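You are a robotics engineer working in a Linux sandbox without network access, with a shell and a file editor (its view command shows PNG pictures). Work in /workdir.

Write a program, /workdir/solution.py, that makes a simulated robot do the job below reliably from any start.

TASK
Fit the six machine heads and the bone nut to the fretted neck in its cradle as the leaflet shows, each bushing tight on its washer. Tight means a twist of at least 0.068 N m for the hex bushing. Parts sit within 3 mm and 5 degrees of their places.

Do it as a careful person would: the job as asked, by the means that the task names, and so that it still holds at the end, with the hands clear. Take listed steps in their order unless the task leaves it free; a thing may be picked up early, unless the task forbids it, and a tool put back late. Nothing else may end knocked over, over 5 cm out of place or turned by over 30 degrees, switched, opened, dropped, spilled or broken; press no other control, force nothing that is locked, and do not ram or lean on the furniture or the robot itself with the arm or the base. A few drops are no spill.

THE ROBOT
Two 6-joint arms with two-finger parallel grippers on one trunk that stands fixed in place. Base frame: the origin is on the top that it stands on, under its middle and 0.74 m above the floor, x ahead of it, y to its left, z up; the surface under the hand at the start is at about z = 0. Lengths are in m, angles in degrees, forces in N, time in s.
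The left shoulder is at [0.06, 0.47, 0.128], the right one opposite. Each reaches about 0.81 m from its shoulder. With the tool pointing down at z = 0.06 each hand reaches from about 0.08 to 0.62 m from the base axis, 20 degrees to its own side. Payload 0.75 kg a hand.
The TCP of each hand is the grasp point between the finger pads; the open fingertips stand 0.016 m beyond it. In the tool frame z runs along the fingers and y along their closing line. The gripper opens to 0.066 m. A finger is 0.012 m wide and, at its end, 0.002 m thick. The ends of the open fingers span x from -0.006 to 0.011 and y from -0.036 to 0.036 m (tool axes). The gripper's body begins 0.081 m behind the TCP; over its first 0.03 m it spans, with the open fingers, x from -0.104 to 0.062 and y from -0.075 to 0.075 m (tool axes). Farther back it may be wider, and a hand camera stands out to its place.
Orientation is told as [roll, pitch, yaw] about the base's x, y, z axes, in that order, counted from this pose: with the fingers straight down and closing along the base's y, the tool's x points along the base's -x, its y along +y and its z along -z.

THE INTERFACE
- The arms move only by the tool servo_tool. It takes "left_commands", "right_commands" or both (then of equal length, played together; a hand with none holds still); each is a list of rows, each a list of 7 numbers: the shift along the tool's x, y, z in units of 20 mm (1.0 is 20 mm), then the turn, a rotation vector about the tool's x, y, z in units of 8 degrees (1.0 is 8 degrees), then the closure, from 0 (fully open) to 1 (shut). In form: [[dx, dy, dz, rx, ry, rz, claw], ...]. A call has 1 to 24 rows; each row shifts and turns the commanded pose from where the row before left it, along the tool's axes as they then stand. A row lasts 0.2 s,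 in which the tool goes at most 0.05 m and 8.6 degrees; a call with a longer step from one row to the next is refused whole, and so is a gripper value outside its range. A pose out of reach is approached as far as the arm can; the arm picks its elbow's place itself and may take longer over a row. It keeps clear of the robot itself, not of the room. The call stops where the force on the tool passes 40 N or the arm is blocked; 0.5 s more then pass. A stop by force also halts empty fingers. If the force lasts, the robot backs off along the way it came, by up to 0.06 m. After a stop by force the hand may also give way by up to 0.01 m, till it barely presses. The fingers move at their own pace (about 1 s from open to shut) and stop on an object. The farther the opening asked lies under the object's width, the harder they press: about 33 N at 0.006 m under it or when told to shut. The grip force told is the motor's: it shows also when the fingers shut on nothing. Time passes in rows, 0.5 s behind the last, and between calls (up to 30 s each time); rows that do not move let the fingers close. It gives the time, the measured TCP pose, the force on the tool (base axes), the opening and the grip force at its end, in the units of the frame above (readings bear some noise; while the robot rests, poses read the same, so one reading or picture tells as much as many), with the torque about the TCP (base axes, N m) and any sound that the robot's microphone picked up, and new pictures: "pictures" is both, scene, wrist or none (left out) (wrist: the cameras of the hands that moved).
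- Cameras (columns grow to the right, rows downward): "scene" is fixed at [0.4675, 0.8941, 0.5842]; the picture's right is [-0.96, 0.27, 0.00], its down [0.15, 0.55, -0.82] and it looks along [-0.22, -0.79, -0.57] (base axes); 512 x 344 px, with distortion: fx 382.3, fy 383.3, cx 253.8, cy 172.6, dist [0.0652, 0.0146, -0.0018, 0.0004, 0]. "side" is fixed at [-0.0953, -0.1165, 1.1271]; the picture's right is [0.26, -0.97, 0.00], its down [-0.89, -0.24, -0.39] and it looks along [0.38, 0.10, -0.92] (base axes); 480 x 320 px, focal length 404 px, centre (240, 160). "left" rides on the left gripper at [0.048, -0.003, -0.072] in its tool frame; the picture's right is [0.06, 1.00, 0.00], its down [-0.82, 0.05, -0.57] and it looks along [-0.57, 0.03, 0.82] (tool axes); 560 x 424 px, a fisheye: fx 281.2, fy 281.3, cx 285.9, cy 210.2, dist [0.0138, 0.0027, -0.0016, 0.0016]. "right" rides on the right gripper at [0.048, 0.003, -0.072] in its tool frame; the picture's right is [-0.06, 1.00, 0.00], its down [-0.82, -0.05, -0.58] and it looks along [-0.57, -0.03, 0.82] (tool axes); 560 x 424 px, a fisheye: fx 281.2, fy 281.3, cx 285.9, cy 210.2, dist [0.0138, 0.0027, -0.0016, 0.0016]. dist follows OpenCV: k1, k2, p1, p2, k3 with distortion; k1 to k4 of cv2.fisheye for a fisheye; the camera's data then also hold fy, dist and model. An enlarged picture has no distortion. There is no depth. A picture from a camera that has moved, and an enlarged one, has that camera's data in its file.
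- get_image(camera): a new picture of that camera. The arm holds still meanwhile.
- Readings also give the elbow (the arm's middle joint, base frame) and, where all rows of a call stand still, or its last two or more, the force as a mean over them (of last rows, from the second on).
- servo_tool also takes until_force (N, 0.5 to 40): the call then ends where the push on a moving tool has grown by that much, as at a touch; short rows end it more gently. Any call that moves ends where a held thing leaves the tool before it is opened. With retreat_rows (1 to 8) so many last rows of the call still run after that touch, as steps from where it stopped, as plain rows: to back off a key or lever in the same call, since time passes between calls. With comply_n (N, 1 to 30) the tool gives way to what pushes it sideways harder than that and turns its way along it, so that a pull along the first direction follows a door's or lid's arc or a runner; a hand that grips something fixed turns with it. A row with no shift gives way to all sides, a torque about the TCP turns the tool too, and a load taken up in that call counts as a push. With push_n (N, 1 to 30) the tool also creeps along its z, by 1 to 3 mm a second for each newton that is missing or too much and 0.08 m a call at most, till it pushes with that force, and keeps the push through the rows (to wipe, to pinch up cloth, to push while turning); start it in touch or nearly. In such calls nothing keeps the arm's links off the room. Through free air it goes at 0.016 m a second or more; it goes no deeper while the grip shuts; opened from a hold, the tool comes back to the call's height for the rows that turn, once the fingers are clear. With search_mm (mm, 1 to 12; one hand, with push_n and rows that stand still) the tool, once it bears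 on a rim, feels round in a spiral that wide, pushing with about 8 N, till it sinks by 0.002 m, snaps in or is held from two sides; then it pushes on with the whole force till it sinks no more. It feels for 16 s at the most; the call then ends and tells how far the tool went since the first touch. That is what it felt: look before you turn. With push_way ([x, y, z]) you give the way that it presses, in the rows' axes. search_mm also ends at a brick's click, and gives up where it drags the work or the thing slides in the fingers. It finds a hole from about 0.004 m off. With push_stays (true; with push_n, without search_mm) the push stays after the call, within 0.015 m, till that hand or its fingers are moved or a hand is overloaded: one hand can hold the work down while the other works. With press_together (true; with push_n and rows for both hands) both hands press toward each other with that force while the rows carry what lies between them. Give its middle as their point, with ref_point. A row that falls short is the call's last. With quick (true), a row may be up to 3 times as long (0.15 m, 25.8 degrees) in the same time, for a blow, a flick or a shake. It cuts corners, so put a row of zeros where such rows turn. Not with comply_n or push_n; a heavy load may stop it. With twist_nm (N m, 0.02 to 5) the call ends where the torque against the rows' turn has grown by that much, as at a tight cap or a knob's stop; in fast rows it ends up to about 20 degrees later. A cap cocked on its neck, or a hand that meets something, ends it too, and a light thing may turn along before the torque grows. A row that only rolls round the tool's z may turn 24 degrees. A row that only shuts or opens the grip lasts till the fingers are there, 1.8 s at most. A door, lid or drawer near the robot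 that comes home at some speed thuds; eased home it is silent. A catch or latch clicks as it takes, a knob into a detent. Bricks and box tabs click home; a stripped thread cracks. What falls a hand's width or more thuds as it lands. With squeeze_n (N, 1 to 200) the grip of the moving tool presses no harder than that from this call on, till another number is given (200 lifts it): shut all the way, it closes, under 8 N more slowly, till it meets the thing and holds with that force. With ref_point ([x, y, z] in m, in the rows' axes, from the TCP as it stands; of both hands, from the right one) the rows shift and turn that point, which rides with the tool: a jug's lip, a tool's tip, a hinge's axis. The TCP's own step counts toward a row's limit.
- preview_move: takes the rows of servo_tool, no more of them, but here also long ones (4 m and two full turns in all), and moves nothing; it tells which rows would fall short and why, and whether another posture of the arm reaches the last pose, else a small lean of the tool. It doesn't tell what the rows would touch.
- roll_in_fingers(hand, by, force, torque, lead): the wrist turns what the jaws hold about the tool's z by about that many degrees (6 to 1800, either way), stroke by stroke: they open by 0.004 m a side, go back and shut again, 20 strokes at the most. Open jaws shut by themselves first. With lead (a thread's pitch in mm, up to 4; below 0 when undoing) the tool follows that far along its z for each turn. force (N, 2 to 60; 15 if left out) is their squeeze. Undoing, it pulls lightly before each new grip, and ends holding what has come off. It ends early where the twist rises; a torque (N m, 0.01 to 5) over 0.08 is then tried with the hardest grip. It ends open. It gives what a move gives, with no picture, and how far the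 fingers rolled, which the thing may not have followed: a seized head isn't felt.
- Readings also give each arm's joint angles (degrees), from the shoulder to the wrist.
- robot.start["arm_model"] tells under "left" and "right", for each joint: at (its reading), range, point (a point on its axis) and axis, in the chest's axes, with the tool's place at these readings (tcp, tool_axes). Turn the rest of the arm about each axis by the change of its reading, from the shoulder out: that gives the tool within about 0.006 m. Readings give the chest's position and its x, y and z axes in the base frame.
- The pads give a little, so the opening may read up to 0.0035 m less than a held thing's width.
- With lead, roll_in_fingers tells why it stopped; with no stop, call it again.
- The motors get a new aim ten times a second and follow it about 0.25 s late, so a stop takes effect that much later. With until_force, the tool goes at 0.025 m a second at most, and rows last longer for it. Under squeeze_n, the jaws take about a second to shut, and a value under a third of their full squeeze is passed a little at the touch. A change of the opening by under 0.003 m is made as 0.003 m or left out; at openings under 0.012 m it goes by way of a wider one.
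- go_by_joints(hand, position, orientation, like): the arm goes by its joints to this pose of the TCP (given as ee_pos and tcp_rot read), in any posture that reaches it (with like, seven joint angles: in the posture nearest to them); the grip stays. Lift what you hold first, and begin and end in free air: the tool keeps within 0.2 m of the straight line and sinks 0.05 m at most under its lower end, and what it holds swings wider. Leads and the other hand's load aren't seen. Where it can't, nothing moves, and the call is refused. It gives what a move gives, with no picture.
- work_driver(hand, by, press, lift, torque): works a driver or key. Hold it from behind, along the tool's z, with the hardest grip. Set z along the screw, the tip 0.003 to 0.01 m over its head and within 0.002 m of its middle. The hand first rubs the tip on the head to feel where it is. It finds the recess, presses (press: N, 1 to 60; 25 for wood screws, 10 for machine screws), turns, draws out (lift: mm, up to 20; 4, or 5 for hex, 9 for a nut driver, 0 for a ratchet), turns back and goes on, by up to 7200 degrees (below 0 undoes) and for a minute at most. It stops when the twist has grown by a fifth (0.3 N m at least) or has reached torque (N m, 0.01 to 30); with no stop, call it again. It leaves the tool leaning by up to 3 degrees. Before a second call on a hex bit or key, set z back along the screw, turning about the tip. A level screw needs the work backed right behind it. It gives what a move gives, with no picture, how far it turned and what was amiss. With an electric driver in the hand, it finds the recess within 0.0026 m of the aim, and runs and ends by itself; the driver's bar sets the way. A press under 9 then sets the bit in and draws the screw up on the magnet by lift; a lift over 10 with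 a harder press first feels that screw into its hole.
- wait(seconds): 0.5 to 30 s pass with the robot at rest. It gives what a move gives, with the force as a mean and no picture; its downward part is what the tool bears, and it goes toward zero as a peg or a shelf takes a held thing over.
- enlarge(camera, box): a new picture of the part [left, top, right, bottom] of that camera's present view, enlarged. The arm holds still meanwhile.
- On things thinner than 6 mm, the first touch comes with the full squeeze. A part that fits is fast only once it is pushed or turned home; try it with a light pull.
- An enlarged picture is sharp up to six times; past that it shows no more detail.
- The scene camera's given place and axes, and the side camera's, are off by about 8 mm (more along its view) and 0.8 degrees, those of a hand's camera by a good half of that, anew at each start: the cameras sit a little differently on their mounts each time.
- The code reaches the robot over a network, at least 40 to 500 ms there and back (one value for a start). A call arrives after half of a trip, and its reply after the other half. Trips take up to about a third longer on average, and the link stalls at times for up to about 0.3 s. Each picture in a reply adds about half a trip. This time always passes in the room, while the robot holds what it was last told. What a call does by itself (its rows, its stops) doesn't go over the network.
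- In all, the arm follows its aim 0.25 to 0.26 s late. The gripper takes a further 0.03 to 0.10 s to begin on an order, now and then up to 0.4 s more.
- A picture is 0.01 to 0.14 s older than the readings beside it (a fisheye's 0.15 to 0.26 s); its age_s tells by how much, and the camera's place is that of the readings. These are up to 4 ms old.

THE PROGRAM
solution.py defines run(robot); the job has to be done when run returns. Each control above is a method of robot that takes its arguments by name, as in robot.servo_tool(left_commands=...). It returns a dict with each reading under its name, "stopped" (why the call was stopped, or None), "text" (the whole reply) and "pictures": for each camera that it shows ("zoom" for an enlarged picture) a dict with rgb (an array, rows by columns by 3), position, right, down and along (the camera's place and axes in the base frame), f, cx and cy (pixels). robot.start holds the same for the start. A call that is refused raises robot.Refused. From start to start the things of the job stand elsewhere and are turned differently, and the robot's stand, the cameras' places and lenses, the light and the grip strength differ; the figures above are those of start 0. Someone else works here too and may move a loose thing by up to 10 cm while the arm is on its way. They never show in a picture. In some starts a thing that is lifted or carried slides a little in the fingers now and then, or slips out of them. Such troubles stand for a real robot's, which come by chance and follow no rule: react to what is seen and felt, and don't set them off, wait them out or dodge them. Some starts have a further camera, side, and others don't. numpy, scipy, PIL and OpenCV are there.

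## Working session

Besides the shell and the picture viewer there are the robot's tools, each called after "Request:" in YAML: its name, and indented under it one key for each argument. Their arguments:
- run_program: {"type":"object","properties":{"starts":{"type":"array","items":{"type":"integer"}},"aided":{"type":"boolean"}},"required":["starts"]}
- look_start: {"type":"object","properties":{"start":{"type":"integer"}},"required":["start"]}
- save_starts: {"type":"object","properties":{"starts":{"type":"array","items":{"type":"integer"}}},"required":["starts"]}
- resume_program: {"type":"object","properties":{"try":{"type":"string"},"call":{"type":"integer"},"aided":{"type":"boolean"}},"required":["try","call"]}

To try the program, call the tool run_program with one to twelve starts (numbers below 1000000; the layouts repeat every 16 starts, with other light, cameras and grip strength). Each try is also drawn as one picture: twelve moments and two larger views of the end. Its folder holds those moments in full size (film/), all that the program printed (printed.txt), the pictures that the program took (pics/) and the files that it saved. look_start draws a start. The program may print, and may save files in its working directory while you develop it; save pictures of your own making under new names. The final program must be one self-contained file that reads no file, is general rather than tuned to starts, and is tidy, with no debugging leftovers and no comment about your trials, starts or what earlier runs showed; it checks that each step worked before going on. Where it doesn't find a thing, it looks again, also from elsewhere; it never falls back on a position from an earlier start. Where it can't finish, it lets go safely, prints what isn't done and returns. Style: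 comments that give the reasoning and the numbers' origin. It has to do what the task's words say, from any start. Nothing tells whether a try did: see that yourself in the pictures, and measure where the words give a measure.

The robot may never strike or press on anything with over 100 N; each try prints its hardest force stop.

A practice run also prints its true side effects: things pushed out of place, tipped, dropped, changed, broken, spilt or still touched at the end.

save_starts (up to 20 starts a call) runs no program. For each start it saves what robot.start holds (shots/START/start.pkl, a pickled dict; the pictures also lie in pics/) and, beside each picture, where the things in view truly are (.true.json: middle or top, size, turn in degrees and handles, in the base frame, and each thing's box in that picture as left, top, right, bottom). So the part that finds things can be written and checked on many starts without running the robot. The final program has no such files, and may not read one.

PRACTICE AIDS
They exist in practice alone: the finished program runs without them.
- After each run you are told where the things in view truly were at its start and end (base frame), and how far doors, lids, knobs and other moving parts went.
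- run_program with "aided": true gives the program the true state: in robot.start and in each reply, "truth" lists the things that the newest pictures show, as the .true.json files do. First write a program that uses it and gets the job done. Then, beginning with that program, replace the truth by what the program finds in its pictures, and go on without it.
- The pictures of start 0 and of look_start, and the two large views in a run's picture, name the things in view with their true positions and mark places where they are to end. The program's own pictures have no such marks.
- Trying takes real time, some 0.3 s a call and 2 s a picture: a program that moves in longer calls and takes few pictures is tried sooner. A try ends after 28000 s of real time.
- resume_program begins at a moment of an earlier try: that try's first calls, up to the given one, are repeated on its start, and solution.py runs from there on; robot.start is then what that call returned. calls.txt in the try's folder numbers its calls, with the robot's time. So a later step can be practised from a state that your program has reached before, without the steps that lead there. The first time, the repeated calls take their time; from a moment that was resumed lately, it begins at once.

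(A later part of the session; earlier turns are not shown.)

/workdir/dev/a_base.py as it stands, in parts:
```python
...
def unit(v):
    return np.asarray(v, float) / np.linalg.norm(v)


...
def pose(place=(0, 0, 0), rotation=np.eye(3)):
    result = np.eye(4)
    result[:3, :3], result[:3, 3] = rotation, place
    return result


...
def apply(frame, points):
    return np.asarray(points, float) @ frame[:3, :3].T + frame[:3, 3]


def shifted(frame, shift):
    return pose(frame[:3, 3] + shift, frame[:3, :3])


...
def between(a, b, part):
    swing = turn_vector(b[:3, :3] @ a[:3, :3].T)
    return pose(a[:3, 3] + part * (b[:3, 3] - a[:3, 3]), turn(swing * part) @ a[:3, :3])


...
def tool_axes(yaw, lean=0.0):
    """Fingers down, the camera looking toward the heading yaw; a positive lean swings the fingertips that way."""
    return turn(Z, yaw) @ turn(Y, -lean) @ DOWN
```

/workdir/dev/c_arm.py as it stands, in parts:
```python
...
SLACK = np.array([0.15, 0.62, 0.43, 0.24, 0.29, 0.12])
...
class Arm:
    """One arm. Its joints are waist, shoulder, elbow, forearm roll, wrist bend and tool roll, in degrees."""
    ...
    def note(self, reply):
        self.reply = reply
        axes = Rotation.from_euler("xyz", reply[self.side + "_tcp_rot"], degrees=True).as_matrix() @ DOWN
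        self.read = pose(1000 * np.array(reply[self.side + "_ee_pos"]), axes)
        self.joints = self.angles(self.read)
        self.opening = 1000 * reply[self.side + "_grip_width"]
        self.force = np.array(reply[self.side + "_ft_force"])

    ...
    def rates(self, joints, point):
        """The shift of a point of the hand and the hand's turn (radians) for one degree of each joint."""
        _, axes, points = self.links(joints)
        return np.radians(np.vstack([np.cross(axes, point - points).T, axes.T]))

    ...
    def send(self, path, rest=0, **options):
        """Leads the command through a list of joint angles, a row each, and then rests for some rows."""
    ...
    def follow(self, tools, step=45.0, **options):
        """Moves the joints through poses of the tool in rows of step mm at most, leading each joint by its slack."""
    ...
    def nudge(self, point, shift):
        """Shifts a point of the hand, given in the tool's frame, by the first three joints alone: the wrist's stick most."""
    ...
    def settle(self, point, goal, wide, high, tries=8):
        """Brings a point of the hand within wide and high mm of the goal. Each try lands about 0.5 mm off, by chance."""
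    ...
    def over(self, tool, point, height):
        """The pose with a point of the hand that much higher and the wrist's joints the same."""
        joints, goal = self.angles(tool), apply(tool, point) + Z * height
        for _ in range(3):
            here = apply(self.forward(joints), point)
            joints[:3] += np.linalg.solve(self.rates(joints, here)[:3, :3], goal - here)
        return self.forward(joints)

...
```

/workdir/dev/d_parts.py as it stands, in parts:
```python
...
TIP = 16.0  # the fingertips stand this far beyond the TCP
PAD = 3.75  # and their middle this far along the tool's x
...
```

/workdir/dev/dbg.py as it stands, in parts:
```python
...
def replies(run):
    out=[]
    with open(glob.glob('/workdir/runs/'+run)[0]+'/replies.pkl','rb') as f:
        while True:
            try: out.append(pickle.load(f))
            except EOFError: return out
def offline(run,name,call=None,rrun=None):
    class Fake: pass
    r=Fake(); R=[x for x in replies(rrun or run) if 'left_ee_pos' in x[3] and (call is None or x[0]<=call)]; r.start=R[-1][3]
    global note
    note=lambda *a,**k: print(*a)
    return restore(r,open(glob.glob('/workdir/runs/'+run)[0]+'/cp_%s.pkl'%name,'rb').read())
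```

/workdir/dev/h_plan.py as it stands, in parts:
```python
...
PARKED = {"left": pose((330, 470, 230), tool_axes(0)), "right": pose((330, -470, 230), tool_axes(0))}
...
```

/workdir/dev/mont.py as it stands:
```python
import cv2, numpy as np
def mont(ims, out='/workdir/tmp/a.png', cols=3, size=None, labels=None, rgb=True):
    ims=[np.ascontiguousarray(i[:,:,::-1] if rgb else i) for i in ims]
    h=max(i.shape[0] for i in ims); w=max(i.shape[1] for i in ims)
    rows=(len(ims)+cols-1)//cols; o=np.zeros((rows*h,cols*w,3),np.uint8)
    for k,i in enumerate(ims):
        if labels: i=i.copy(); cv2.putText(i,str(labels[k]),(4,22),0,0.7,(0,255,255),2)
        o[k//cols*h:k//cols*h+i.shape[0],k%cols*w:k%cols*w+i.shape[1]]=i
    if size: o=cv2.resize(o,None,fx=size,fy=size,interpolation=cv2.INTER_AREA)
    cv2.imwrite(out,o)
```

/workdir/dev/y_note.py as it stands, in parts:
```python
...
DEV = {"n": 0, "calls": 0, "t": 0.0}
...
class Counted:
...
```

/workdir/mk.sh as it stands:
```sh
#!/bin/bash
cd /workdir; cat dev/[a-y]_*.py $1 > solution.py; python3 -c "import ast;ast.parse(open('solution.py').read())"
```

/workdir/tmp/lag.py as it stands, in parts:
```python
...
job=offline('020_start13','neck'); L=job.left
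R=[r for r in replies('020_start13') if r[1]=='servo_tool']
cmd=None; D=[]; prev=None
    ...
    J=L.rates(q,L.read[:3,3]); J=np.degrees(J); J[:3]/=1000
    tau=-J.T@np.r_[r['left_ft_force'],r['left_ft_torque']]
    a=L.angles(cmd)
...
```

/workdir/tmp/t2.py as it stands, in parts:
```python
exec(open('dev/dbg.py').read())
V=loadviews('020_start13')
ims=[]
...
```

```bash
cd /workdir; cat > tmp/t3.py <<'E'
exec(open('dev/dbg.py').read())
np.set_printoptions(precision=2, suppress=True, linewidth=220, sign=' ',floatmode='fixed')
job=offline('020_start13','neck'); L=job.left
R=[r for r in replies('022_start1') if r[1]=='servo_tool']
for n,name,k,r,aims in R:
    if 44<=n<=58 or 116<=n<=129:
        L.note(r); q=L.joints
        J=L.rates(q,L.read[:3,3]); J=np.degrees(J); J[:3]/=1000
        tau=-J.T@np.r_[r['left_ft_force'],r['left_ft_torque']]
        print(n,r['t'],np.array(r['left_joint angles'])[[0,1,3,4,5,6]],q,'tau',tau)
E
python3 tmp/t3.py
```

```text
44 135.7 [58.70 22.60 79.70 -0.60 79.10 -1.40] [-58.65  22.47  79.75   0.54  79.07   1.35] tau [ 0.51  0.20  1.11  0.17  0.65 -0.02]
45 138.9 [58.90 22.30 79.90 -0.40 79.40 -1.20] [-58.93  22.23  79.91   0.44  79.35   1.09] tau [-0.01 -0.49 -0.59 -0.03 -0.16  0.01]
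46 139.7 [58.90 22.30 79.90 -0.40 79.30 -1.20] [-58.93  22.19  79.98   0.44  79.22   1.09] tau [-0.27  0.47 -0.28 -0.09 -0.53  0.01]
47 140.5 [58.90 22.30 80.00 -0.40 78.90 -1.20] [-58.92  22.23  80.05   0.43  78.81   1.10] tau [ 0.19  0.94  1.23  0.07  0.32 -0.00]
48 141.4 [58.90 22.80 80.00 -0.40 79.20 -1.20] [-58.89  22.78  80.04   0.35  79.18   1.15] tau [ 0.36 -0.49 -1.95  0.18 -1.13 -0.02]
49 142.2 [58.90 23.00 80.00 -0.40 79.10 -1.20] [-58.87  22.87  80.12   0.35  79.01   1.16] tau [-0.03  0.15 -0.84 -0.03 -0.85  0.01]
50 143.0 [58.90 23.10 80.00 -0.50 79.10 -1.20] [-58.89  23.03  79.98   0.55  79.08   1.11] tau [-0.30  1.07  0.19 -0.07 -0.52 -0.03]
51 143.8 [58.90 23.70 80.00 -0.50 79.10 -1.10] [-58.90  23.63  80.07   0.57  78.99   1.09] tau [-0.05 -0.24 -1.73 -0.03 -1.11 -0.01]
52 147.1 [58.90 22.20 80.30 -0.40 79.10 -1.30] [-58.85  22.12  80.44   0.34  79.03   1.19] tau [ 0.24 -0.44 -0.54  0.11 -0.25  0.03]
53 147.9 [58.90 22.20 80.30 -0.30 78.70 -1.30] [-58.86  22.09  80.52   0.33  78.58   1.27] tau [-0.35  0.07 -0.76 -0.12 -0.48  0.00]
54 148.7 [58.90 22.20 80.30 -0.30 78.70 -1.30] [-58.88  22.15  80.43   0.34  78.71   1.26] tau [-0.38  0.37 -0.58 -0.08 -0.74  0.04]
55 149.6 [58.90 22.90 80.30 -0.30 79.10 -1.30] [-58.90  22.84  80.34   0.36  79.11   1.23] tau [-0.02 -1.24 -3.24  0.06 -1.75  0.02]
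56 150.4 [58.90 22.90 80.20 -0.30 79.20 -1.30] [-58.89  22.89  80.27   0.36  79.13   1.24] tau [-0.03  0.24 -1.04 -0.01 -1.07  0.01]
57 151.2 [58.90 23.20 80.20 -0.50 79.10 -1.20] [-58.89  23.09  80.32   0.46  78.98   1.12] tau [ 0.22  0.14 -1.22  0.15 -0.98  0.02]
58 152.0 [58.90 23.40 80.20 -0.50 78.90 -1.20] [-58.89  23.32  80.23   0.46  78.84   1.22] tau [ 0.32  0.51 -0.02  0.19 -0.38  0.03]
116 305.1 [ 65.40  48.40  22.50 -27.40 123.70 -41.90] [-65.41  48.51  22.13  27.37 123.85  41.89] tau [ 0.42 -0.28  1.02  0.22  2.62 -0.06]
117 305.9 [ 65.40  48.50  23.60 -27.30 123.70 -41.50] [-65.41  48.59  23.36  27.36 123.87  41.53] tau [-0.47 -0.69 -0.14 -0.03  0.95  0.04]
118 306.7 [ 65.40  48.40  23.60 -27.50 123.60 -42.00] [-65.40  48.46  23.45  27.48 123.72  41.97] tau [-1.11 -0.94 -1.34  0.06 -0.61 -0.04]
119 307.6 [ 65.40  48.90  24.50 -27.30 123.90 -41.50] [-65.43  48.67  24.85  27.26 123.69  41.35] tau [ 0.34  0.12  1.55 -0.10  2.63  0.02]
120 308.4 [ 65.40  48.80  24.40 -27.30 123.80 -41.70] [-65.43  48.66  24.54  27.25 123.74  41.61] tau [-0.68 -0.37 -0.19 -0.13  0.53  0.04]
121 309.2 [ 65.40  49.10  23.80 -27.20 123.80 -41.60] [-65.42  49.00  23.84  27.26 123.79  41.53] tau [ 0.29  0.61  0.49  0.06  0.76 -0.05]
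122 310.0 [ 65.40  49.80  22.90 -27.50 123.50 -42.40] [-65.42  49.87  22.82  27.49 123.62  42.32] tau [-1.62 -1.04 -1.34 -0.09 -0.37 -0.01]
123 313.3 [ 65.50  48.10  23.60 -27.30 123.70 -41.70] [-65.49  48.08  23.53  27.35 123.83  41.69] tau [-0.41 -0.74 -0.02  0.13  1.17 -0.03]
124 314.1 [ 65.50  48.00  23.70 -27.50 123.70 -41.60] [-65.46  48.11  23.49  27.54 123.90  41.59] tau [-1.19 -1.19 -1.34  0.05 -0.47 -0.04]
125 314.9 [ 65.50  48.10  23.90 -27.50 123.60 -42.00] [-65.48  48.25  23.67  27.56 123.77  42.05] tau [-1.27 -1.12 -1.39  0.04 -0.54 -0.01]
126 315.8 [ 65.50  48.50  23.40 -27.60 123.80 -42.00] [-65.45  48.67  23.09  27.59 123.95  42.06] tau [ 0.27  0.74  1.12 -0.11  1.69  0.05]
127 316.6 [ 65.50  48.50  23.90 -27.30 123.70 -41.70] [-65.44  48.38  24.13  27.25 123.62  41.63] tau [-0.91 -0.91 -0.80 -0.07  0.09  0.04]
128 317.4 [ 65.50  49.70  22.60 -27.50 123.40 -42.20] [-65.46  49.92  22.14  27.59 123.65  42.31] tau [-1.48 -1.50 -1.47  0.04 -0.14 -0.02]
129 318.2 [ 65.40  50.10  22.60 -27.50 123.70 -42.00] [-65.46  50.16  22.38  27.52 123.74  42.00] tau [ 0.33 -0.00  1.09  0.07  2.43  0.01]
```

```bash
cd /workdir; cat > tmp/exp12.py <<'E'


def run(robot):
    r = Counted(robot); arm = Arm(r, "left"); right = Arm(r, "right"); DEV["arms"] = [arm, right]
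    np.set_printoptions(precision=2, suppress=True, linewidth=220, sign=' ', floatmode='fixed')
    right.follow([PARKED["right"]])
    arm.follow([pose((300, 80, 200), tool_axes(-60)), pose((300, 80, 110), tool_axes(-60))], rest=1)
    home = arm.aim.copy()
    def show(tag):
        note(tag, "cmd", arm.aim - home, "q", (np.array(arm.reply["left_joint angles"])[[0, 1, 3, 4, 5, 6]] * [-1, 1, 1, -1, 1, -1] - q0), "ik", (arm.joints - k0)[[1, 2, 4]], arm.force, np.array(arm.reply["left_ft_torque"]))
    for j, steps in ((1, (0.4, 0.8, 0.4, 0, -0.4, -0.8, -0.4, 0, 0.6, 1.2, 1.8, 2.4)), (2, (0.3, 0.6, 0.3, 0, -0.3, -0.6, -0.9, -1.2)), (4, (0.3, 0.6, 0, -0.3, -0.6, 0)), (0, (0.15, 0.3, 0.45, 0, -0.15, -0.3))):
        arm.send([home + SLACK * [1, 1, -1, 1, 1, 1] * a * (-1) ** k for k, a in enumerate(np.linspace(2.2, 0.5, 10))] + [home])
        q0 = np.array(arm.reply["left_joint angles"])[[0, 1, 3, 4, 5, 6]] * [-1, 1, 1, -1, 1, -1]; k0 = arm.joints.copy()
        show("shaken")
        for _ in range(2):
            arm.note(r.wait(seconds=0.5)); show("  wait")
        for s in steps:
            arm.send([home + np.eye(6)[j] * s]); show("step  ")
            arm.note(r.wait(seconds=0.5)); show("  wait")
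        arm.note(r.wait(seconds=3)); show("  wait")
E
./mk.sh tmp/exp12.py
```

```text
(no output)
```

Request:
run_program:
  starts: [1]

```text
start 1: the program ran to its end; ended at 103 s after 82 calls; force stops 0; side effects: none; picture: runs/023_start1/film.png
truly, at the start (base frame, m): fretted maple neck middle [0.403, -0.222, 0.014], turned -90.0 degrees; slotted bone nut middle [0.125, 0.094, 0.005], turned -167.0 degrees; machine head middle [0.142, 0.223, 0.02], turned 67.0 degrees; dished washer middle [0.457, 0.355, 0.018], turned -90.0 degrees; machine head middle [0.489, 0.092, 0.02], turned 51.0 degrees; dished washer middle [0.457, 0.321, 0.018], turned -90.0 degrees; machine head middle [0.363, 0.271, 0.02], turned 170.0 degrees; dished washer middle [0.457, 0.287, 0.018], turned -90.0 degrees; machine head middle [0.588, 0.198, 0.02], turned 140.0 degrees; dished washer middle [0.457, 0.253, 0.018], turned -90.0 degrees; machine head middle [0.222, 0.335, 0.02], turned -15.0 degrees; dished washer middle [0.457, 0.219, 0.018], turned -90.0 degrees; machine head middle [0.59, 0.334, 0.02], turned -104.0 degrees; dished washer middle [0.457, 0.185, 0.018], turned -90.0 degrees; hex bushing middle [0.369, 0.421, 0.005], turned -93.0 degrees; hex bushing middle [0.338, 0.36, 0.005], turned 23.0 degrees
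truly, at the end (base frame, m): fretted maple neck middle [0.403, -0.222, 0.014], turned -90.0 degrees; slotted bone nut middle [0.125, 0.094, 0.005], turned -167.0 degrees; machine head middle [0.142, 0.223, 0.02], turned 67.0 degrees; dished washer middle [0.457, 0.355, 0.018], turned -90.0 degrees; machine head middle [0.489, 0.092, 0.02], turned 51.0 degrees; dished washer middle [0.457, 0.321, 0.018], turned -90.0 degrees; machine head middle [0.363, 0.271, 0.02], turned 170.0 degrees; dished washer middle [0.457, 0.287, 0.018], turned -90.0 degrees; machine head middle [0.588, 0.198, 0.02], turned 140.0 degrees; dished washer middle [0.457, 0.253, 0.018], turned -90.0 degrees; machine head middle [0.222, 0.335, 0.02], turned -15.0 degrees; dished washer middle [0.457, 0.219, 0.018], turned -90.0 degrees; machine head middle [0.59, 0.334, 0.02], turned -104.0 degrees; dished washer middle [0.457, 0.185, 0.018], turned -90.0 degrees; hex bushing middle [0.369, 0.421, 0.005], turned -93.0 degrees; hex bushing middle [0.338, 0.36, 0.005], turned 23.0 degrees
```

```bash
cd /workdir; cat runs/023*/log.txt | cut -c1-200
```

```text
[3 8] shaken cmd [ 0.00  0.00  0.00  0.00  0.00  0.00] q [ 0.00  0.00  0.00  0.00  0.00  0.00] ik [ 0.00  0.00  0.00] [-0.50  1.50 -1.50] [ 0.01 -0.06 -0.01]
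[4 10]   wait cmd [ 0.00  0.00  0.00  0.00  0.00  0.00] q [ 0.00  0.00  0.00  0.00  0.00  0.00] ik [-0.05  0.04 -0.09] [ 0.50  0.40 -2.30] [ 0.00 -0.04 -0.03]
[5 11]   wait cmd [ 0.00  0.00  0.00  0.00  0.00  0.00] q [ 0.00  0.00 -0.10  0.00  0.00  0.00] ik [-0.04 -0.02 -0.04] [-0.30  0.50 -2.00] [-0.02 -0.05 -0.01]
[6 12] step   cmd [ 0.00  0.40  0.00  0.00  0.00  0.00] q [ 0.00  0.00 -0.10 -0.10 -0.30  0.00] ik [-0.04 -0.11 -0.35] [ 0.10 -0.80 -0.20] [-0.11 -0.04  0.01]
[7 13]   wait cmd [ 0.00  0.40  0.00  0.00  0.00  0.00] q [ 0.00  0.00 -0.10 -0.10 -0.30  0.00] ik [-0.02 -0.13 -0.25] [-0.80  1.40 -0.80] [-0.17 -0.08 -0.01]
[8 14] step   cmd [ 0.00  0.80  0.00  0.00  0.00  0.00] q [ 0.00  0.00 -0.10  0.10 -0.10  0.00] ik [-0.05 -0.07 -0.09] [-4.20  6.30 -1.00] [-0.17 -0.03 -0.01]
[9 15]   wait cmd [ 0.00  0.80  0.00  0.00  0.00  0.00] q [ 0.00  0.00 -0.10  0.10 -0.10  0.00] ik [-0.04 -0.09 -0.08] [-3.40  6.60 -1.10] [-0.20 -0.08  0.01]
[10 16] step   cmd [ 0.00  0.40  0.00  0.00  0.00  0.00] q [ 0.00  0.00 -0.10  0.10  0.00  0.00] ik [-0.02 -0.13  0.05] [-2.20  4.30 -2.00] [-0.13 -0.10 -0.02]
[11 17]   wait cmd [ 0.00  0.40  0.00  0.00  0.00  0.00] q [ 0.00  0.00 -0.20  0.10  0.10  0.00] ik [-0.01 -0.17  0.07] [-2.00  3.60 -1.10] [-0.20 -0.11 -0.01]
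[12 18] step   cmd [ 0.00  0.00  0.00  0.00  0.00  0.00] q [ 0.00  0.00 -0.20  0.00  0.10  0.00] ik [-0.05 -0.15  0.09] [-0.50  1.40 -2.60] [-0.07 -0.04  0.01]
[13 19]   wait cmd [ 0.00  0.00  0.00  0.00  0.00  0.00] q [-0.10  0.00 -0.20  0.20  0.10 -0.10] ik [-0.02 -0.21  0.12] [ 0.30 -1.30 -0.20] [ 0.07  0.08 -0.02]
[14 20] step   cmd [ 0.00 -0.40  0.00  0.00  0.00  0.00] q [-0.10  0.00 -0.20  0.20 -0.10 -0.10] ik [-0.02 -0.25 -0.03] [ 2.40 -2.50 -2.10] [ 0.00  0.02  0.05]
[15 21]   wait cmd [ 0.00 -0.40  0.00  0.00  0.00  0.00] q [-0.10 -0.10 -0.20  0.20 -0.10 -0.10] ik [-0.10 -0.17 -0.14] [ 3.10 -3.30 -0.70] [-0.05 -0.01 -0.02]
[16 21] step   cmd [ 0.00 -0.80  0.00  0.00  0.00  0.00] q [-0.10 -0.10 -0.20  0.20  0.00 -0.10] ik [-0.11 -0.21 -0.08] [ 2.80 -3.50 -2.90] [-0.14 -0.11  0.03]
[17 22]   wait cmd [ 0.00 -0.80  0.00  0.00  0.00  0.00] q [-0.10 -0.10 -0.20  0.20  0.00 -0.10] ik [-0.13 -0.26 -0.02] [ 2.40 -3.20 -3.50] [-0.16 -0.09 -0.02]
[18 23] step   cmd [ 0.00 -0.40  0.00  0.00  0.00  0.00] q [-0.10 -0.20 -0.20  0.20 -0.30 -0.10] ik [-0.15 -0.27 -0.29] [ 5.00 -7.80  0.20] [ 0.14  0.13 -0.02]
[19 24]   wait cmd [ 0.00 -0.40  0.00  0.00  0.00  0.00] q [-0.10 -0.20 -0.20  0.10 -0.30 -0.10] ik [-0.16 -0.29 -0.25] [ 1.40 -2.90 -1.70] [-0.11 -0.18 -0.03]
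[20 25] step   cmd [ 0.00  0.00  0.00  0.00  0.00  0.00] q [-0.10 -0.20 -0.20  0.10 -0.10 -0.10] ik [-0.19 -0.24 -0.17] [-1.30  1.90 -1.70] [-0.16 -0.08 -0.01]
[21 26]   wait cmd [ 0.00  0.00  0.00  0.00  0.00  0.00] q [-0.10 -0.20 -0.20  0.10 -0.10 -0.10] ik [-0.24 -0.17 -0.20] [ 0.30 -0.10 -0.90] [-0.12 -0.09  0.01]
[22 27] step   cmd [ 0.00  0.60  0.00  0.00  0.00  0.00] q [-0.10 -0.20 -0.20  0.10 -0.40 -0.10] ik [-0.15 -0.32 -0.33] [ 2.00 -3.20  2.10] [ 0.17  0.10  0.04]
[23 28]   wait cmd [ 0.00  0.60  0.00  0.00  0.00  0.00] q [-0.10 -0.20 -0.10  0.10 -0.50 -0.10] ik [-0.17 -0.23 -0.41] [ 1.30 -1.60  2.30] [ 0.16  0.11  0.04]
[24 29] step   cmd [ 0.00  1.20  0.00  0.00  0.00  0.00] q [-0.10  0.00 -0.10  0.10 -0.50 -0.10] ik [ 0.06 -0.10 -0.46] [-0.20 -0.10  2.50] [-0.07  0.00 -0.01]
[25 30]   wait cmd [ 0.00  1.20  0.00  0.00  0.00  0.00] q [-0.10  0.00  0.00  0.10 -0.50 -0.10] ik [ 0.04 -0.04 -0.51] [ 0.50  0.20  2.30] [-0.07 -0.03 -0.01]
[26 31] step   cmd [ 0.00  1.80  0.00  0.00  0.00  0.00] q [-0.10  0.50  0.10  0.10 -0.50 -0.10] ik [ 0.51  0.06 -0.47] [ 0.00  0.60  2.80] [ 0.01  0.01  0.01]
[27 32]   wait cmd [ 0.00  1.80  0.00  0.00  0.00  0.00] q [-0.10  0.70  0.10  0.10 -0.50 -0.10] ik [ 0.65  0.08 -0.43] [-0.80  1.70  1.40] [-0.02  0.00  0.00]
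[28 33] step   cmd [ 0.00  2.40  0.00  0.00  0.00  0.00] q [-0.10  1.30  0.10  0.10 -0.40 -0.10] ik [ 1.26  0.09 -0.35] [-1.80  2.00  1.50] [ 0.04  0.05  0.00]
[29 34]   wait cmd [ 0.00  2.40  0.00  0.00  0.00  0.00] q [-0.10  1.30  0.10  0.10 -0.40 -0.10] ik [ 1.27  0.11 -0.39] [-1.40  1.90  2.50] [ 0.03  0.12 -0.02]
[30 38]   wait cmd [ 0.00  2.40  0.00  0.00  0.00  0.00] q [ 0.00  1.30  0.10  0.10 -0.40  0.00] ik [ 1.37  0.04 -0.31] [-1.20  2.00  1.50] [ 0.06  0.01 -0.02]
[31 41] shaken cmd [ 0.00  0.00  0.00  0.00  0.00  0.00] q [ 0.00  0.00  0.00  0.00  0.00  0.00] ik [ 0.00  0.00  0.00] [ 4.10 -6.80 -0.40] [ 0.14  0.14  0.01]
[32 42]   wait cmd [ 0.00  0.00  0.00  0.00  0.00  0.00] q [ 0.00 -0.10  0.00  0.00  0.00  0.00] ik [-0.08  0.07 -0.09] [ 3.20 -5.50 -1.00] [ 0.08  0.12  0.02]
[33 43]   wait cmd [ 0.00  0.00  0.00  0.00  0.00  0.00] q [ 0.00 -0.10  0.00  0.00  0.00  0.00] ik [-0.09  0.05 -0.06] [ 2.60 -5.00 -1.30] [ 0.04  0.09  0.05]
[34 44] step   cmd [ 0.00  0.00  0.30  0.00  0.00  0.00] q [ 0.00 -0.10  0.10  0.20 -0.10 -0.10] ik [-0.09  0.08 -0.10] [ 5.20 -8.90 -0.40] [ 0.05  0.11  0.01]
[35 45]   wait cmd [ 0.00  0.00  0.30  0.00  0.00  0.00] q [ 0.00 -0.10  0.10  0.20 -0.10 -0.10] ik [-0.13  0.15 -0.12] [ 4.40 -7.70 -0.40] [ 0.07  0.13  0.00]
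[36 46] step   cmd [ 0.00  0.00  0.60  0.00  0.00  0.00] q [ 0.00 -0.10  0.70  0.10 -0.30  0.00] ik [-0.09  0.62 -0.23] [ 5.60 -8.20 -0.10] [ 0.20  0.03  0.00]
[37 47]   wait cmd [ 0.00  0.00  0.60  0.00  0.00  0.00] q [ 0.00 -0.20  0.80  0.10 -0.30  0.00] ik [-0.21  0.78 -0.37] [ 4.00 -8.00  0.40] [ 0.20  0.08  0.00]
[38 48] step   cmd [ 0.00  0.00  0.30  0.00  0.00  0.00] q [ 0.00 -0.20  0.80  0.10 -0.10  0.00] ik [-0.21  0.74 -0.14] [ 0.10 -0.90 -3.90] [-0.11 -0.13 -0.01]
[39 49]   wait cmd [ 0.00  0.00  0.30  0.00  0.00  0.00] q [ 0.00 -0.20  0.70  0.10 -0.10  0.00] ik [-0.20  0.66 -0.06] [ 0.00 -1.00 -3.70] [-0.13 -0.12  0.02]
[40 50] step   cmd [ 0.00  0.00  0.00  0.00  0.00  0.00] q [ 0.00 -0.30  0.60  0.10 -0.10  0.00] ik [-0.25  0.61 -0.16] [-1.40  1.90 -4.20] [-0.19 -0.04  0.01]
[41 51]   wait cmd [ 0.00  0.00  0.00  0.00  0.00  0.00] q [ 0.00 -0.30  0.50  0.10 -0.10  0.00] ik [-0.29  0.59 -0.20] [-0.50  1.30 -2.80] [-0.14 -0.08  0.02]
[42 52] step   cmd [ 0.00  0.00 -0.30  0.00  0.00  0.00] q [ 0.00 -0.30  0.30  0.10 -0.10  0.00] ik [-0.26  0.32 -0.16] [-1.70  2.30 -3.70] [-0.17 -0.08  0.02]
[43 53]   wait cmd [ 0.00  0.00 -0.30  0.00  0.00  0.00] q [ 0.00 -0.30  0.30  0.10  0.00  0.00] ik [-0.26  0.23 -0.08] [-1.20  1.90 -3.10] [-0.13 -0.10  0.01]
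[44 54] step   cmd [ 0.00  0.00 -0.60  0.00  0.00  0.00] q [ 0.00 -0.30  0.00  0.10  0.00  0.00] ik [-0.32  0.05 -0.13] [-0.10  1.10 -3.10] [-0.08 -0.02  0.03]
[45 55]   wait cmd [ 0.00  0.00 -0.60  0.00  0.00  0.00] q [ 0.00 -0.30  0.00  0.10  0.00  0.00] ik [-0.30 -0.04 -0.06] [ 0.10 -0.30 -2.80] [ 0.04  0.07  0.02]
[46 56] step   cmd [ 0.00  0.00 -0.90  0.00  0.00  0.00] q [ 0.00 -0.40 -0.30  0.10  0.10  0.00] ik [-0.37 -0.27 -0.06] [-1.60  1.20 -3.80] [-0.06  0.01  0.01]
[47 57]   wait cmd [ 0.00  0.00 -0.90  0.00  0.00  0.00] q [ 0.00 -0.40 -0.40  0.10  0.10  0.00] ik [-0.34 -0.40  0.04] [ 0.80  0.20 -1.90] [ 0.00  0.06  0.01]
[48 58] step   cmd [ 0.00  0.00 -1.20  0.00  0.00  0.00] q [ 0.00 -0.40 -0.90  0.10  0.30  0.00] ik [-0.37 -0.87  0.24] [-0.30 -1.00 -0.60] [ 0.10  0.12 -0.03]
[49 59]   wait cmd [ 0.00  0.00 -1.20  0.00  0.00  0.00] q [ 0.00 -0.40 -0.90  0.10  0.20  0.00] ik [-0.42 -0.83  0.15] [ 0.60 -1.50 -0.80] [ 0.13  0.11  0.05]
[50 62]   wait cmd [ 0.00  0.00 -1.20  0.00  0.00  0.00] q [ 0.00 -0.50 -0.90  0.10  0.20  0.00] ik [-0.40 -0.96  0.16] [ 0.20 -0.80 -1.40] [ 0.14  0.06 -0.03]
[51 65] shaken cmd [ 0.00  0.00  0.00  0.00  0.00  0.00] q [ 0.00  0.00  0.00  0.00  0.00  0.00] ik [ 0.00  0.00  0.00] [ 1.20 -3.60  0.50] [ 0.15  0.01  0.02]
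[52 66]   wait cmd [ 0.00  0.00  0.00  0.00  0.00  0.00] q [ 0.10  0.00  0.00  0.00  0.00  0.00] ik [-0.07  0.10 -0.14] [ 2.40 -3.20  0.40] [ 0.16 -0.01 -0.03]
[53 67]   wait cmd [ 0.00  0.00  0.00  0.00  0.00  0.00] q [ 0.10  0.00  0.00  0.00  0.00  0.00] ik [-0.08  0.13 -0.15] [ 1.80 -3.20  0.10] [ 0.16  0.00  0.00]
[54 68] step   cmd [ 0.00  0.00  0.00  0.00  0.30  0.00] q [ 0.10  0.00  0.00  0.00  0.00  0.00] ik [-0.07  0.11 -0.04] [ 0.40 -1.40 -1.60] [-0.16 -0.06  0.06]
[55 69]   wait cmd [ 0.00  0.00  0.00  0.00  0.30  0.00] q [ 0.10  0.00  0.00  0.00  0.00  0.00] ik [-0.08  0.14 -0.05] [ 1.10 -2.70 -0.60] [-0.14 -0.12  0.02]
[56 70] step   cmd [ 0.00  0.00  0.00  0.00  0.60  0.00] q [ 0.10  0.00  0.10  0.00  0.00  0.00] ik [-0.10  0.20 -0.00] [ 3.30 -6.40 -0.30] [-0.05  0.01  0.02]
[57 71]   wait cmd [ 0.00  0.00  0.00  0.00  0.60  0.00] q [ 0.10  0.00  0.10  0.00  0.10  0.00] ik [-0.12  0.23  0.09] [ 1.60 -3.60 -0.30] [-0.13 -0.03 -0.01]
[58 72] step   cmd [ 0.00  0.00  0.00  0.00  0.00  0.00] q [ 0.10  0.00  0.10  0.10  0.00  0.00] ik [-0.10  0.21 -0.01] [ 0.10  0.20  0.50] [ 0.13  0.14  0.04]
[59 73]   wait cmd [ 0.00  0.00  0.00  0.00  0.00  0.00] q [ 0.10  0.00  0.10  0.20  0.00  0.00] ik [-0.18  0.30 -0.13] [ 0.00 -0.10 -0.90] [ 0.10  0.16  0.00]
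[60 74] step   cmd [ 0.00  0.00  0.00  0.00 -0.30  0.00] q [ 0.10  0.00  0.10  0.20  0.00  0.00] ik [-0.16  0.28 -0.12] [-1.30  0.50  0.80] [ 0.11  0.12  0.00]
[61 75]   wait cmd [ 0.00  0.00  0.00  0.00 -0.30  0.00] q [ 0.10  0.00  0.10  0.20  0.00  0.00] ik [-0.14  0.22 -0.09] [ 0.20  0.70  0.40] [ 0.12  0.10  0.03]
[62 76] step   cmd [ 0.00  0.00  0.00  0.00 -0.60  0.00] q [ 0.10  0.00  0.10  0.20 -0.80  0.00] ik [-0.16  0.20 -0.75] [ 2.20 -3.10 -0.10] [ 0.18  0.12 -0.01]
[63 77]   wait cmd [ 0.00  0.00  0.00  0.00 -0.60  0.00] q [ 0.00  0.00  0.10  0.20 -0.80  0.00] ik [-0.15  0.17 -0.73] [ 0.90 -2.30  0.40] [ 0.17  0.15 -0.03]
[64 78] step   cmd [ 0.00  0.00  0.00  0.00  0.00  0.00] q [ 0.00  0.00  0.30  0.20 -0.70  0.00] ik [-0.17  0.50 -0.84] [ 3.00 -3.50  0.10] [-0.17 -0.07 -0.01]
[65 79]   wait cmd [ 0.00  0.00  0.00  0.00  0.00  0.00] q [ 0.00 -0.10  0.30  0.20 -0.60  0.00] ik [-0.18  0.50 -0.73] [ 1.50 -2.50 -1.90] [-0.16 -0.07  0.01]
[66 83]   wait cmd [ 0.00  0.00  0.00  0.00  0.00  0.00] q [ 0.00 -0.10  0.40  0.20 -0.60  0.00] ik [-0.21  0.52 -0.71] [ 0.80 -2.10 -1.30] [-0.17 -0.05  0.05]
[67 86] shaken cmd [ 0.00  0.00  0.00  0.00  0.00  0.00] q [ 0.00  0.00  0.00  0.00  0.00  0.00] ik [ 0.00  0.00  0.00] [ 1.00 -1.50 -0.10] [ 0.11  0.02 -0.02]
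[68 87]   wait cmd [ 0.00  0.00  0.00  0.00  0.00  0.00] q [ 0.00  0.00  0.00  0.00  0.00  0.00] ik [-0.07  0.09 -0.12] [ 0.90 -2.10 -0.70] [ 0.12  0.00 -0.03]
[69 88]   wait cmd [ 0.00  0.00  0.00  0.00  0.00  0.00] q [ 0.00  0.00  0.00  0.00  0.00  0.00] ik [-0.05  0.06 -0.11] [ 0.50 -1.80 -0.20] [ 0.11  0.02  0.02]
[70 89] step   cmd [ 0.15  0.00  0.00  0.00  0.00  0.00] q [ 0.00  0.00  0.00  0.00  0.00  0.00] ik [-0.08  0.04 -0.06] [ 0.50 -0.90  0.30] [ 0.14  0.02  0.02]
[71 90]   wait cmd [ 0.15  0.00  0.00  0.00  0.00  0.00] q [ 0.10 -0.10  0.00  0.00 -0.10  0.10] ik [-0.08  0.05 -0.07] [ 0.10 -1.20 -0.40] [ 0.08  0.01  0.01]
[72 91] step   cmd [ 0.30  0.00  0.00  0.00  0.00  0.00] q [ 0.20 -0.10  0.10  0.00  0.10  0.00] ik [-0.08  0.03  0.05] [ 0.00  0.60 -0.80] [-0.16 -0.07 -0.03]
[73 92]   wait cmd [ 0.30  0.00  0.00  0.00  0.00  0.00] q [ 0.20 -0.10  0.00  0.00  0.10  0.00] ik [-0.04 -0.06  0.20] [-1.80  1.30 -1.30] [-0.18 -0.07 -0.01]
[74 93] step   cmd [ 0.45  0.00  0.00  0.00  0.00  0.00] q [ 0.30 -0.10  0.00  0.00  0.20  0.00] ik [-0.12  0.05  0.17] [-2.30  4.30 -1.40] [-0.17 -0.06  0.01]
[75 94]   wait cmd [ 0.45  0.00  0.00  0.00  0.00  0.00] q [ 0.30 -0.10  0.00  0.00  0.20  0.00] ik [-0.10  0.01  0.20] [-2.60  4.00 -1.30] [-0.18 -0.10 -0.04]
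[76 94] step   cmd [ 0.00  0.00  0.00  0.00  0.00  0.00] q [ 0.20 -0.10  0.00  0.10  0.00 -0.30] ik [-0.10  0.01 -0.10] [ 3.20 -3.20  0.40] [ 0.18  0.15  0.02]
[77 96]   wait cmd [ 0.00  0.00  0.00  0.00  0.00  0.00] q [ 0.10 -0.10  0.00  0.10  0.00 -0.30] ik [-0.10  0.01 -0.10] [ 1.80 -3.00  0.90] [ 0.14  0.10  0.02]
[78 96] step   cmd [-0.15  0.00  0.00  0.00  0.00  0.00] q [ 0.00 -0.10  0.00  0.10  0.10 -0.20] ik [-0.11  0.04  0.07] [-1.00  1.40 -1.00] [-0.12 -0.09 -0.03]
[79 98]   wait cmd [-0.15  0.00  0.00  0.00  0.00  0.00] q [ 0.00 -0.10  0.00  0.10  0.10 -0.20] ik [-0.12  0.03  0.09] [-0.40  1.30 -2.20] [-0.17 -0.07  0.01]
[80 98] step   cmd [-0.30  0.00  0.00  0.00  0.00  0.00] q [ 0.00 -0.10 -0.10  0.10  0.10 -0.20] ik [-0.11 -0.01  0.11] [-0.20  1.10 -0.90] [-0.14 -0.06 -0.01]
[81 100]   wait cmd [-0.30  0.00  0.00  0.00  0.00  0.00] q [ 0.00 -0.10 -0.10  0.10  0.20 -0.20] ik [-0.12 -0.00  0.12] [ 0.40  1.10 -0.50] [-0.15 -0.05  0.00]
[82 103]   wait cmd [-0.30  0.00  0.00  0.00  0.00  0.00] q [ 0.00 -0.10 -0.10  0.10  0.20 -0.20] ik [-0.12 -0.05  0.17] [-0.50  0.60 -1.60] [-0.15 -0.09  0.04]
```

```bash
cd /workdir; cat > tmp/exp13.py <<'E'


def run(robot):
    r = Counted(robot); arm = Arm(r, "left"); right = Arm(r, "right"); DEV["arms"] = [arm, right]
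    right.follow([PARKED["right"]])
    P = np.array([PAD, 0, TIP]); out = []; rng = np.random.default_rng(1)
    def solve(goal):
        J = arm.rates(arm.joints, apply(arm.tool, P))[:3, :3]
        ch = np.linalg.solve(J, goal - apply(arm.tool, P))
        a = unit(J[:, 1]); lev = np.array([np.linalg.norm(J[:, 0]), np.linalg.norm(J[:, 1]), np.linalg.norm(np.cross(J[:, 2], a))])
        return ch, ch * lev
    for yaw, lean in ((-60, 0), (-100, 42)):
        base = pose((300, 80, 110), tool_axes(yaw, lean))
        arm.follow([shifted(base, Z * 90), shifted(base, Z * 20)], rest=1)
        for trial in range(36):
            tool = shifted(base, rng.uniform(-2, 2, 3)); goal = apply(tool, P); mode = trial % 3
            arm.follow([shifted(tool, Z * 14)])
            arm.follow([between(arm.tool, arm.over(tool, P, 5), part) for part in (0.4, 0.8, 1)], step=12)
            n0 = DEV["calls"]
            if mode == 0:
                arm.settle(P, goal + Z * 1.5, 0.45, 0.8)
                before = (goal - apply(arm.tool, P)); n = DEV["calls"] - n0
                arm.nudge(P, [*(0.7 * before[:2]), before[2] - 2])
                e = solve(goal)[1]; b = before[:2]
            else:
                arm.aim_shift = None
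                wrist = np.r_[0, 0, 0, 1, 1, 1] * SLACK * arm.sides
                arm.sides[3:] = 0
                for k in range(8):
                    ch, mm = solve(goal)
                    wrong = (np.abs(mm) > 0.35 * (1 + 0.08 * k)) * [1, 0, 1]
                    if not wrong.any() and mm[1] < 3.5 and k: break
                    down = np.array([0, max(mm[1] - 2, 0) / mm[1] * ch[1], 0])
                    sides = np.r_[np.sign(ch) * wrong + Y, 0, 0, 0]
                    if mode == 1:
                        lead = arm.aim - wrist + np.r_[0.8 * ch * wrong + down, 0, 0, 0] + 0.8 * SLACK * (sides - arm.sides)
                        rest = np.array([0, 1., 0, 0, 0, 0])
                        arm.send([lead, lead, lead + 0.8 * SLACK * (rest - sides)]); arm.sides = rest
                    else:
                        sides = np.where(np.r_[wrong, 0, 0, 0], sides, arm.sides)
                        arm.send([arm.aim - wrist + np.r_[0.8 * ch * wrong + down, 0, 0, 0] + 0.5 * SLACK * (sides - arm.sides)]); arm.sides = sides
                    wrist = 0
                ch, mm = solve(goal); b = mm[[0, 2]]; n = DEV["calls"] - n0
                rest = np.array([0, 1., 0, 0, 0, 0])
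                arm.send([arm.aim + rest * ch[1] * (mm[1] + 2) / mm[1] + 0.7 * SLACK * (rest - arm.sides) * (1 - rest)]); arm.sides = rest
                e = solve(goal)[1]
            out.append((lean, mode, n, *b, *e))
    pickle.dump(np.array(out), open("land.pkl", "wb"))
E
./mk.sh tmp/exp13.py
```

```text
(no output)
```

Request:
run_program:
  starts: [1,2,13]

```text
start 1: the program ran to its end; ended at 544 s after 553 calls; force stops 0; side effects: none; picture: runs/024_start1/film.png
truly, at the start (base frame, m): fretted maple neck middle [0.403, -0.222, 0.014], turned -90.0 degrees; slotted bone nut middle [0.125, 0.094, 0.005], turned -167.0 degrees; machine head middle [0.142, 0.223, 0.02], turned 67.0 degrees; dished washer middle [0.457, 0.355, 0.018], turned -90.0 degrees; machine head middle [0.489, 0.092, 0.02], turned 51.0 degrees; dished washer middle [0.457, 0.321, 0.018], turned -90.0 degrees; machine head middle [0.363, 0.271, 0.02], turned 170.0 degrees; dished washer middle [0.457, 0.287, 0.018], turned -90.0 degrees; machine head middle [0.588, 0.198, 0.02], turned 140.0 degrees; dished washer middle [0.457, 0.253, 0.018], turned -90.0 degrees; machine head middle [0.222, 0.335, 0.02], turned -15.0 degrees; dished washer middle [0.457, 0.219, 0.018], turned -90.0 degrees; machine head middle [0.59, 0.334, 0.02], turned -104.0 degrees; dished washer middle [0.457, 0.185, 0.018], turned -90.0 degrees; hex bushing middle [0.369, 0.421, 0.005], turned -93.0 degrees; hex bushing middle [0.338, 0.36, 0.005], turned 23.0 degrees
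truly, at the end (base frame, m): fretted maple neck middle [0.403, -0.222, 0.014], turned -90.0 degrees; slotted bone nut middle [0.125, 0.094, 0.005], turned -167.0 degrees; machine head middle [0.142, 0.223, 0.02], turned 67.0 degrees; dished washer middle [0.457, 0.355, 0.018], turned -90.0 degrees; machine head middle [0.489, 0.092, 0.02], turned 51.0 degrees; dished washer middle [0.457, 0.321, 0.018], turned -90.0 degrees; machine head middle [0.363, 0.271, 0.02], turned 170.0 degrees; dished washer middle [0.457, 0.287, 0.018], turned -90.0 degrees; machine head middle [0.588, 0.198, 0.02], turned 140.0 degrees; dished washer middle [0.457, 0.253, 0.018], turned -90.0 degrees; machine head middle [0.222, 0.335, 0.02], turned -15.0 degrees; dished washer middle [0.457, 0.219, 0.018], turned -90.0 degrees; machine head middle [0.59, 0.334, 0.02], turned -104.0 degrees; dished washer middle [0.457, 0.185, 0.018], turned -90.0 degrees; hex bushing middle [0.369, 0.421, 0.005], turned -93.0 degrees; hex bushing middle [0.338, 0.36, 0.005], turned 23.0 degrees

start 2: the program ran to its end; ended at 522 s after 580 calls; force stops 0; side effects: none; picture: runs/024_start2/film.png
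truly, at the start (base frame, m): fretted maple neck middle [0.411, -0.222, 0.014], turned -89.0 degrees; slotted bone nut middle [0.281, 0.234, 0.005], turned -89.0 degrees; machine head middle [0.289, 0.284, 0.02], turned 36.0 degrees; dished washer middle [0.436, 0.399, 0.018], turned -82.0 degrees; machine head middle [0.264, 0.417, 0.02], turned 148.0 degrees; dished washer middle [0.441, 0.365, 0.018], turned -82.0 degrees; machine head middle [0.206, 0.201, 0.02], turned 24.0 degrees; dished washer middle [0.446, 0.332, 0.018], turned -82.0 degrees; machine head middle [0.602, 0.393, 0.02], turned 40.0 degrees; dished washer middle [0.451, 0.298, 0.018], turned -82.0 degrees; machine head middle [0.586, 0.17, 0.02], turned -106.0 degrees; dished washer middle [0.456, 0.264, 0.018], turned -82.0 degrees; machine head middle [0.577, 0.248, 0.02], turned 134.0 degrees; dished washer middle [0.46, 0.231, 0.018], turned -82.0 degrees; hex bushing middle [0.559, 0.379, 0.005], turned -36.0 degrees; hex bushing middle [0.517, 0.121, 0.005], turned 93.0 degrees
truly, at the end (base frame, m): fretted maple neck middle [0.411, -0.222, 0.014], turned -89.0 degrees; slotted bone nut middle [0.281, 0.234, 0.005], turned -89.0 degrees; machine head middle [0.289, 0.284, 0.02], turned 36.0 degrees; dished washer middle [0.436, 0.399, 0.018], turned -82.0 degrees; machine head middle [0.264, 0.417, 0.02], turned 148.0 degrees; dished washer middle [0.441, 0.365, 0.018], turned -82.0 degrees; machine head middle [0.206, 0.201, 0.02], turned 24.0 degrees; dished washer middle [0.446, 0.332, 0.018], turned -82.0 degrees; machine head middle [0.602, 0.393, 0.02], turned 40.0 degrees; dished washer middle [0.451, 0.298, 0.018], turned -82.0 degrees; machine head middle [0.586,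 0.17, 0.02], turned -106.0 degrees; dished washer middle [0.456, 0.264, 0.018], turned -82.0 degrees; machine head middle [0.577, 0.248, 0.02], turned 134.0 degrees; dished washer middle [0.46, 0.231, 0.018], turned -82.0 degrees; hex bushing middle [0.559, 0.379, 0.005], turned -36.0 degrees; hex bushing middle [0.517, 0.121, 0.005], turned 93.0 degrees

start 13: the program ran to its end; ended at 524 s after 556 calls; force stops 0; side effects: none; picture: runs/024_start13/film.png
truly, at the start (base frame, m): fretted maple neck middle [0.433, -0.301, 0.014], turned -90.0 degrees; slotted bone nut middle [0.395, 0.068, 0.005], turned -81.0 degrees; machine head middle [0.171, 0.339, 0.02], turned -167.0 degrees; dished washer middle [0.457, 0.355, 0.018], turned -90.0 degrees; machine head middle [0.6, 0.324, 0.02], turned -179.0 degrees; dished washer middle [0.457, 0.321, 0.018], turned -90.0 degrees; machine head middle [0.285, 0.403, 0.02], turned -9.0 degrees; dished washer middle [0.457, 0.287, 0.018], turned -90.0 degrees; machine head middle [0.373, 0.435, 0.02], turned 65.0 degrees; dished washer middle [0.457, 0.253, 0.018], turned -90.0 degrees; machine head middle [0.473, 0.101, 0.02], turned -48.0 degrees; dished washer middle [0.457, 0.219, 0.018], turned -90.0 degrees; machine head middle [0.356, 0.213, 0.02], turned -168.0 degrees; dished washer middle [0.457, 0.185, 0.018], turned -90.0 degrees; hex bushing middle [0.27, 0.181, 0.005], turned 138.0 degrees; hex bushing middle [0.389, 0.145, 0.005], turned 95.0 degrees
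truly, at the end (base frame, m): fretted maple neck middle [0.433, -0.301, 0.014], turned -90.0 degrees; slotted bone nut middle [0.395, 0.068, 0.005], turned -81.0 degrees; machine head middle [0.171, 0.339, 0.02], turned -167.0 degrees; dished washer middle [0.457, 0.355, 0.018], turned -90.0 degrees; machine head middle [0.6, 0.324, 0.02], turned -179.0 degrees; dished washer middle [0.457, 0.321, 0.018], turned -90.0 degrees; machine head middle [0.285, 0.403, 0.02], turned -9.0 degrees; dished washer middle [0.457, 0.287, 0.018], turned -90.0 degrees; machine head middle [0.373, 0.435, 0.02], turned 65.0 degrees; dished washer middle [0.457, 0.253, 0.018], turned -90.0 degrees; machine head middle [0.473, 0.101, 0.02], turned -48.0 degrees; dished washer middle [0.457, 0.219, 0.018], turned -90.0 degrees; machine head middle [0.356, 0.213, 0.02], turned -168.0 degrees; dished washer middle [0.457, 0.185, 0.018], turned -90.0 degrees; hex bushing middle [0.27, 0.181, 0.005], turned 138.0 degrees; hex bushing middle [0.389, 0.145, 0.005], turned 95.0 degrees
```

```bash
cd /workdir; python3 - <<'E'
import pickle,numpy as np,glob
np.set_printoptions(precision=2, suppress=True, linewidth=220, sign=' ',floatmode='fixed')
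A=[]
for d in sorted(glob.glob('runs/024*')):
    O=pickle.load(open(d+'/land.pkl','rb')); A.append(O)
A=np.vstack(A)
for lean in (0,42):
    for m in range(3):
        g=A[(A[:,0]==lean)&(A[:,1]==m)]; e=np.hypot(g[:,5],g[:,7]); print(lean,m,'calls %.1f'%g[:,2].mean(),'before rms',np.sqrt((g[:,3:5]**2).mean(0)),'after mean',g[:,5:].mean(0),'sd',g[:,5:].std(0),'pct',np.percentile(e,[50,75,90,100]))
E
```

```text
0 0 calls 5.2 before rms [ 0.34  0.41] after mean [ 0.18 -0.29  0.12] sd [ 0.39  1.18  0.53] pct [ 0.57  0.82  1.03  1.54]
0 1 calls 4.5 before rms [ 0.31  0.29] after mean [ 0.02 -0.33  0.05] sd [ 0.39  1.24  0.56] pct [ 0.56  0.85  0.95  1.60]
0 2 calls 5.6 before rms [ 0.31  0.41] after mean [-0.01 -0.50  0.05] sd [ 0.35  1.82  0.62] pct [ 0.51  0.78  1.13  1.60]
42 0 calls 4.8 before rms [ 0.39  0.37] after mean [-0.03 -0.10 -0.06] sd [ 0.56  1.64  0.54] pct [ 0.56  0.84  1.33  1.90]
42 1 calls 4.1 before rms [ 0.28  0.27] after mean [-0.04 -1.29  0.02] sd [ 0.36  1.08  0.42] pct [ 0.44  0.62  0.81  1.30]
42 2 calls 4.6 before rms [ 0.39  0.36] after mean [ 0.07 -1.09  0.03] sd [ 0.45  1.25  0.54] pct [ 0.62  0.87  1.01  1.43]
```

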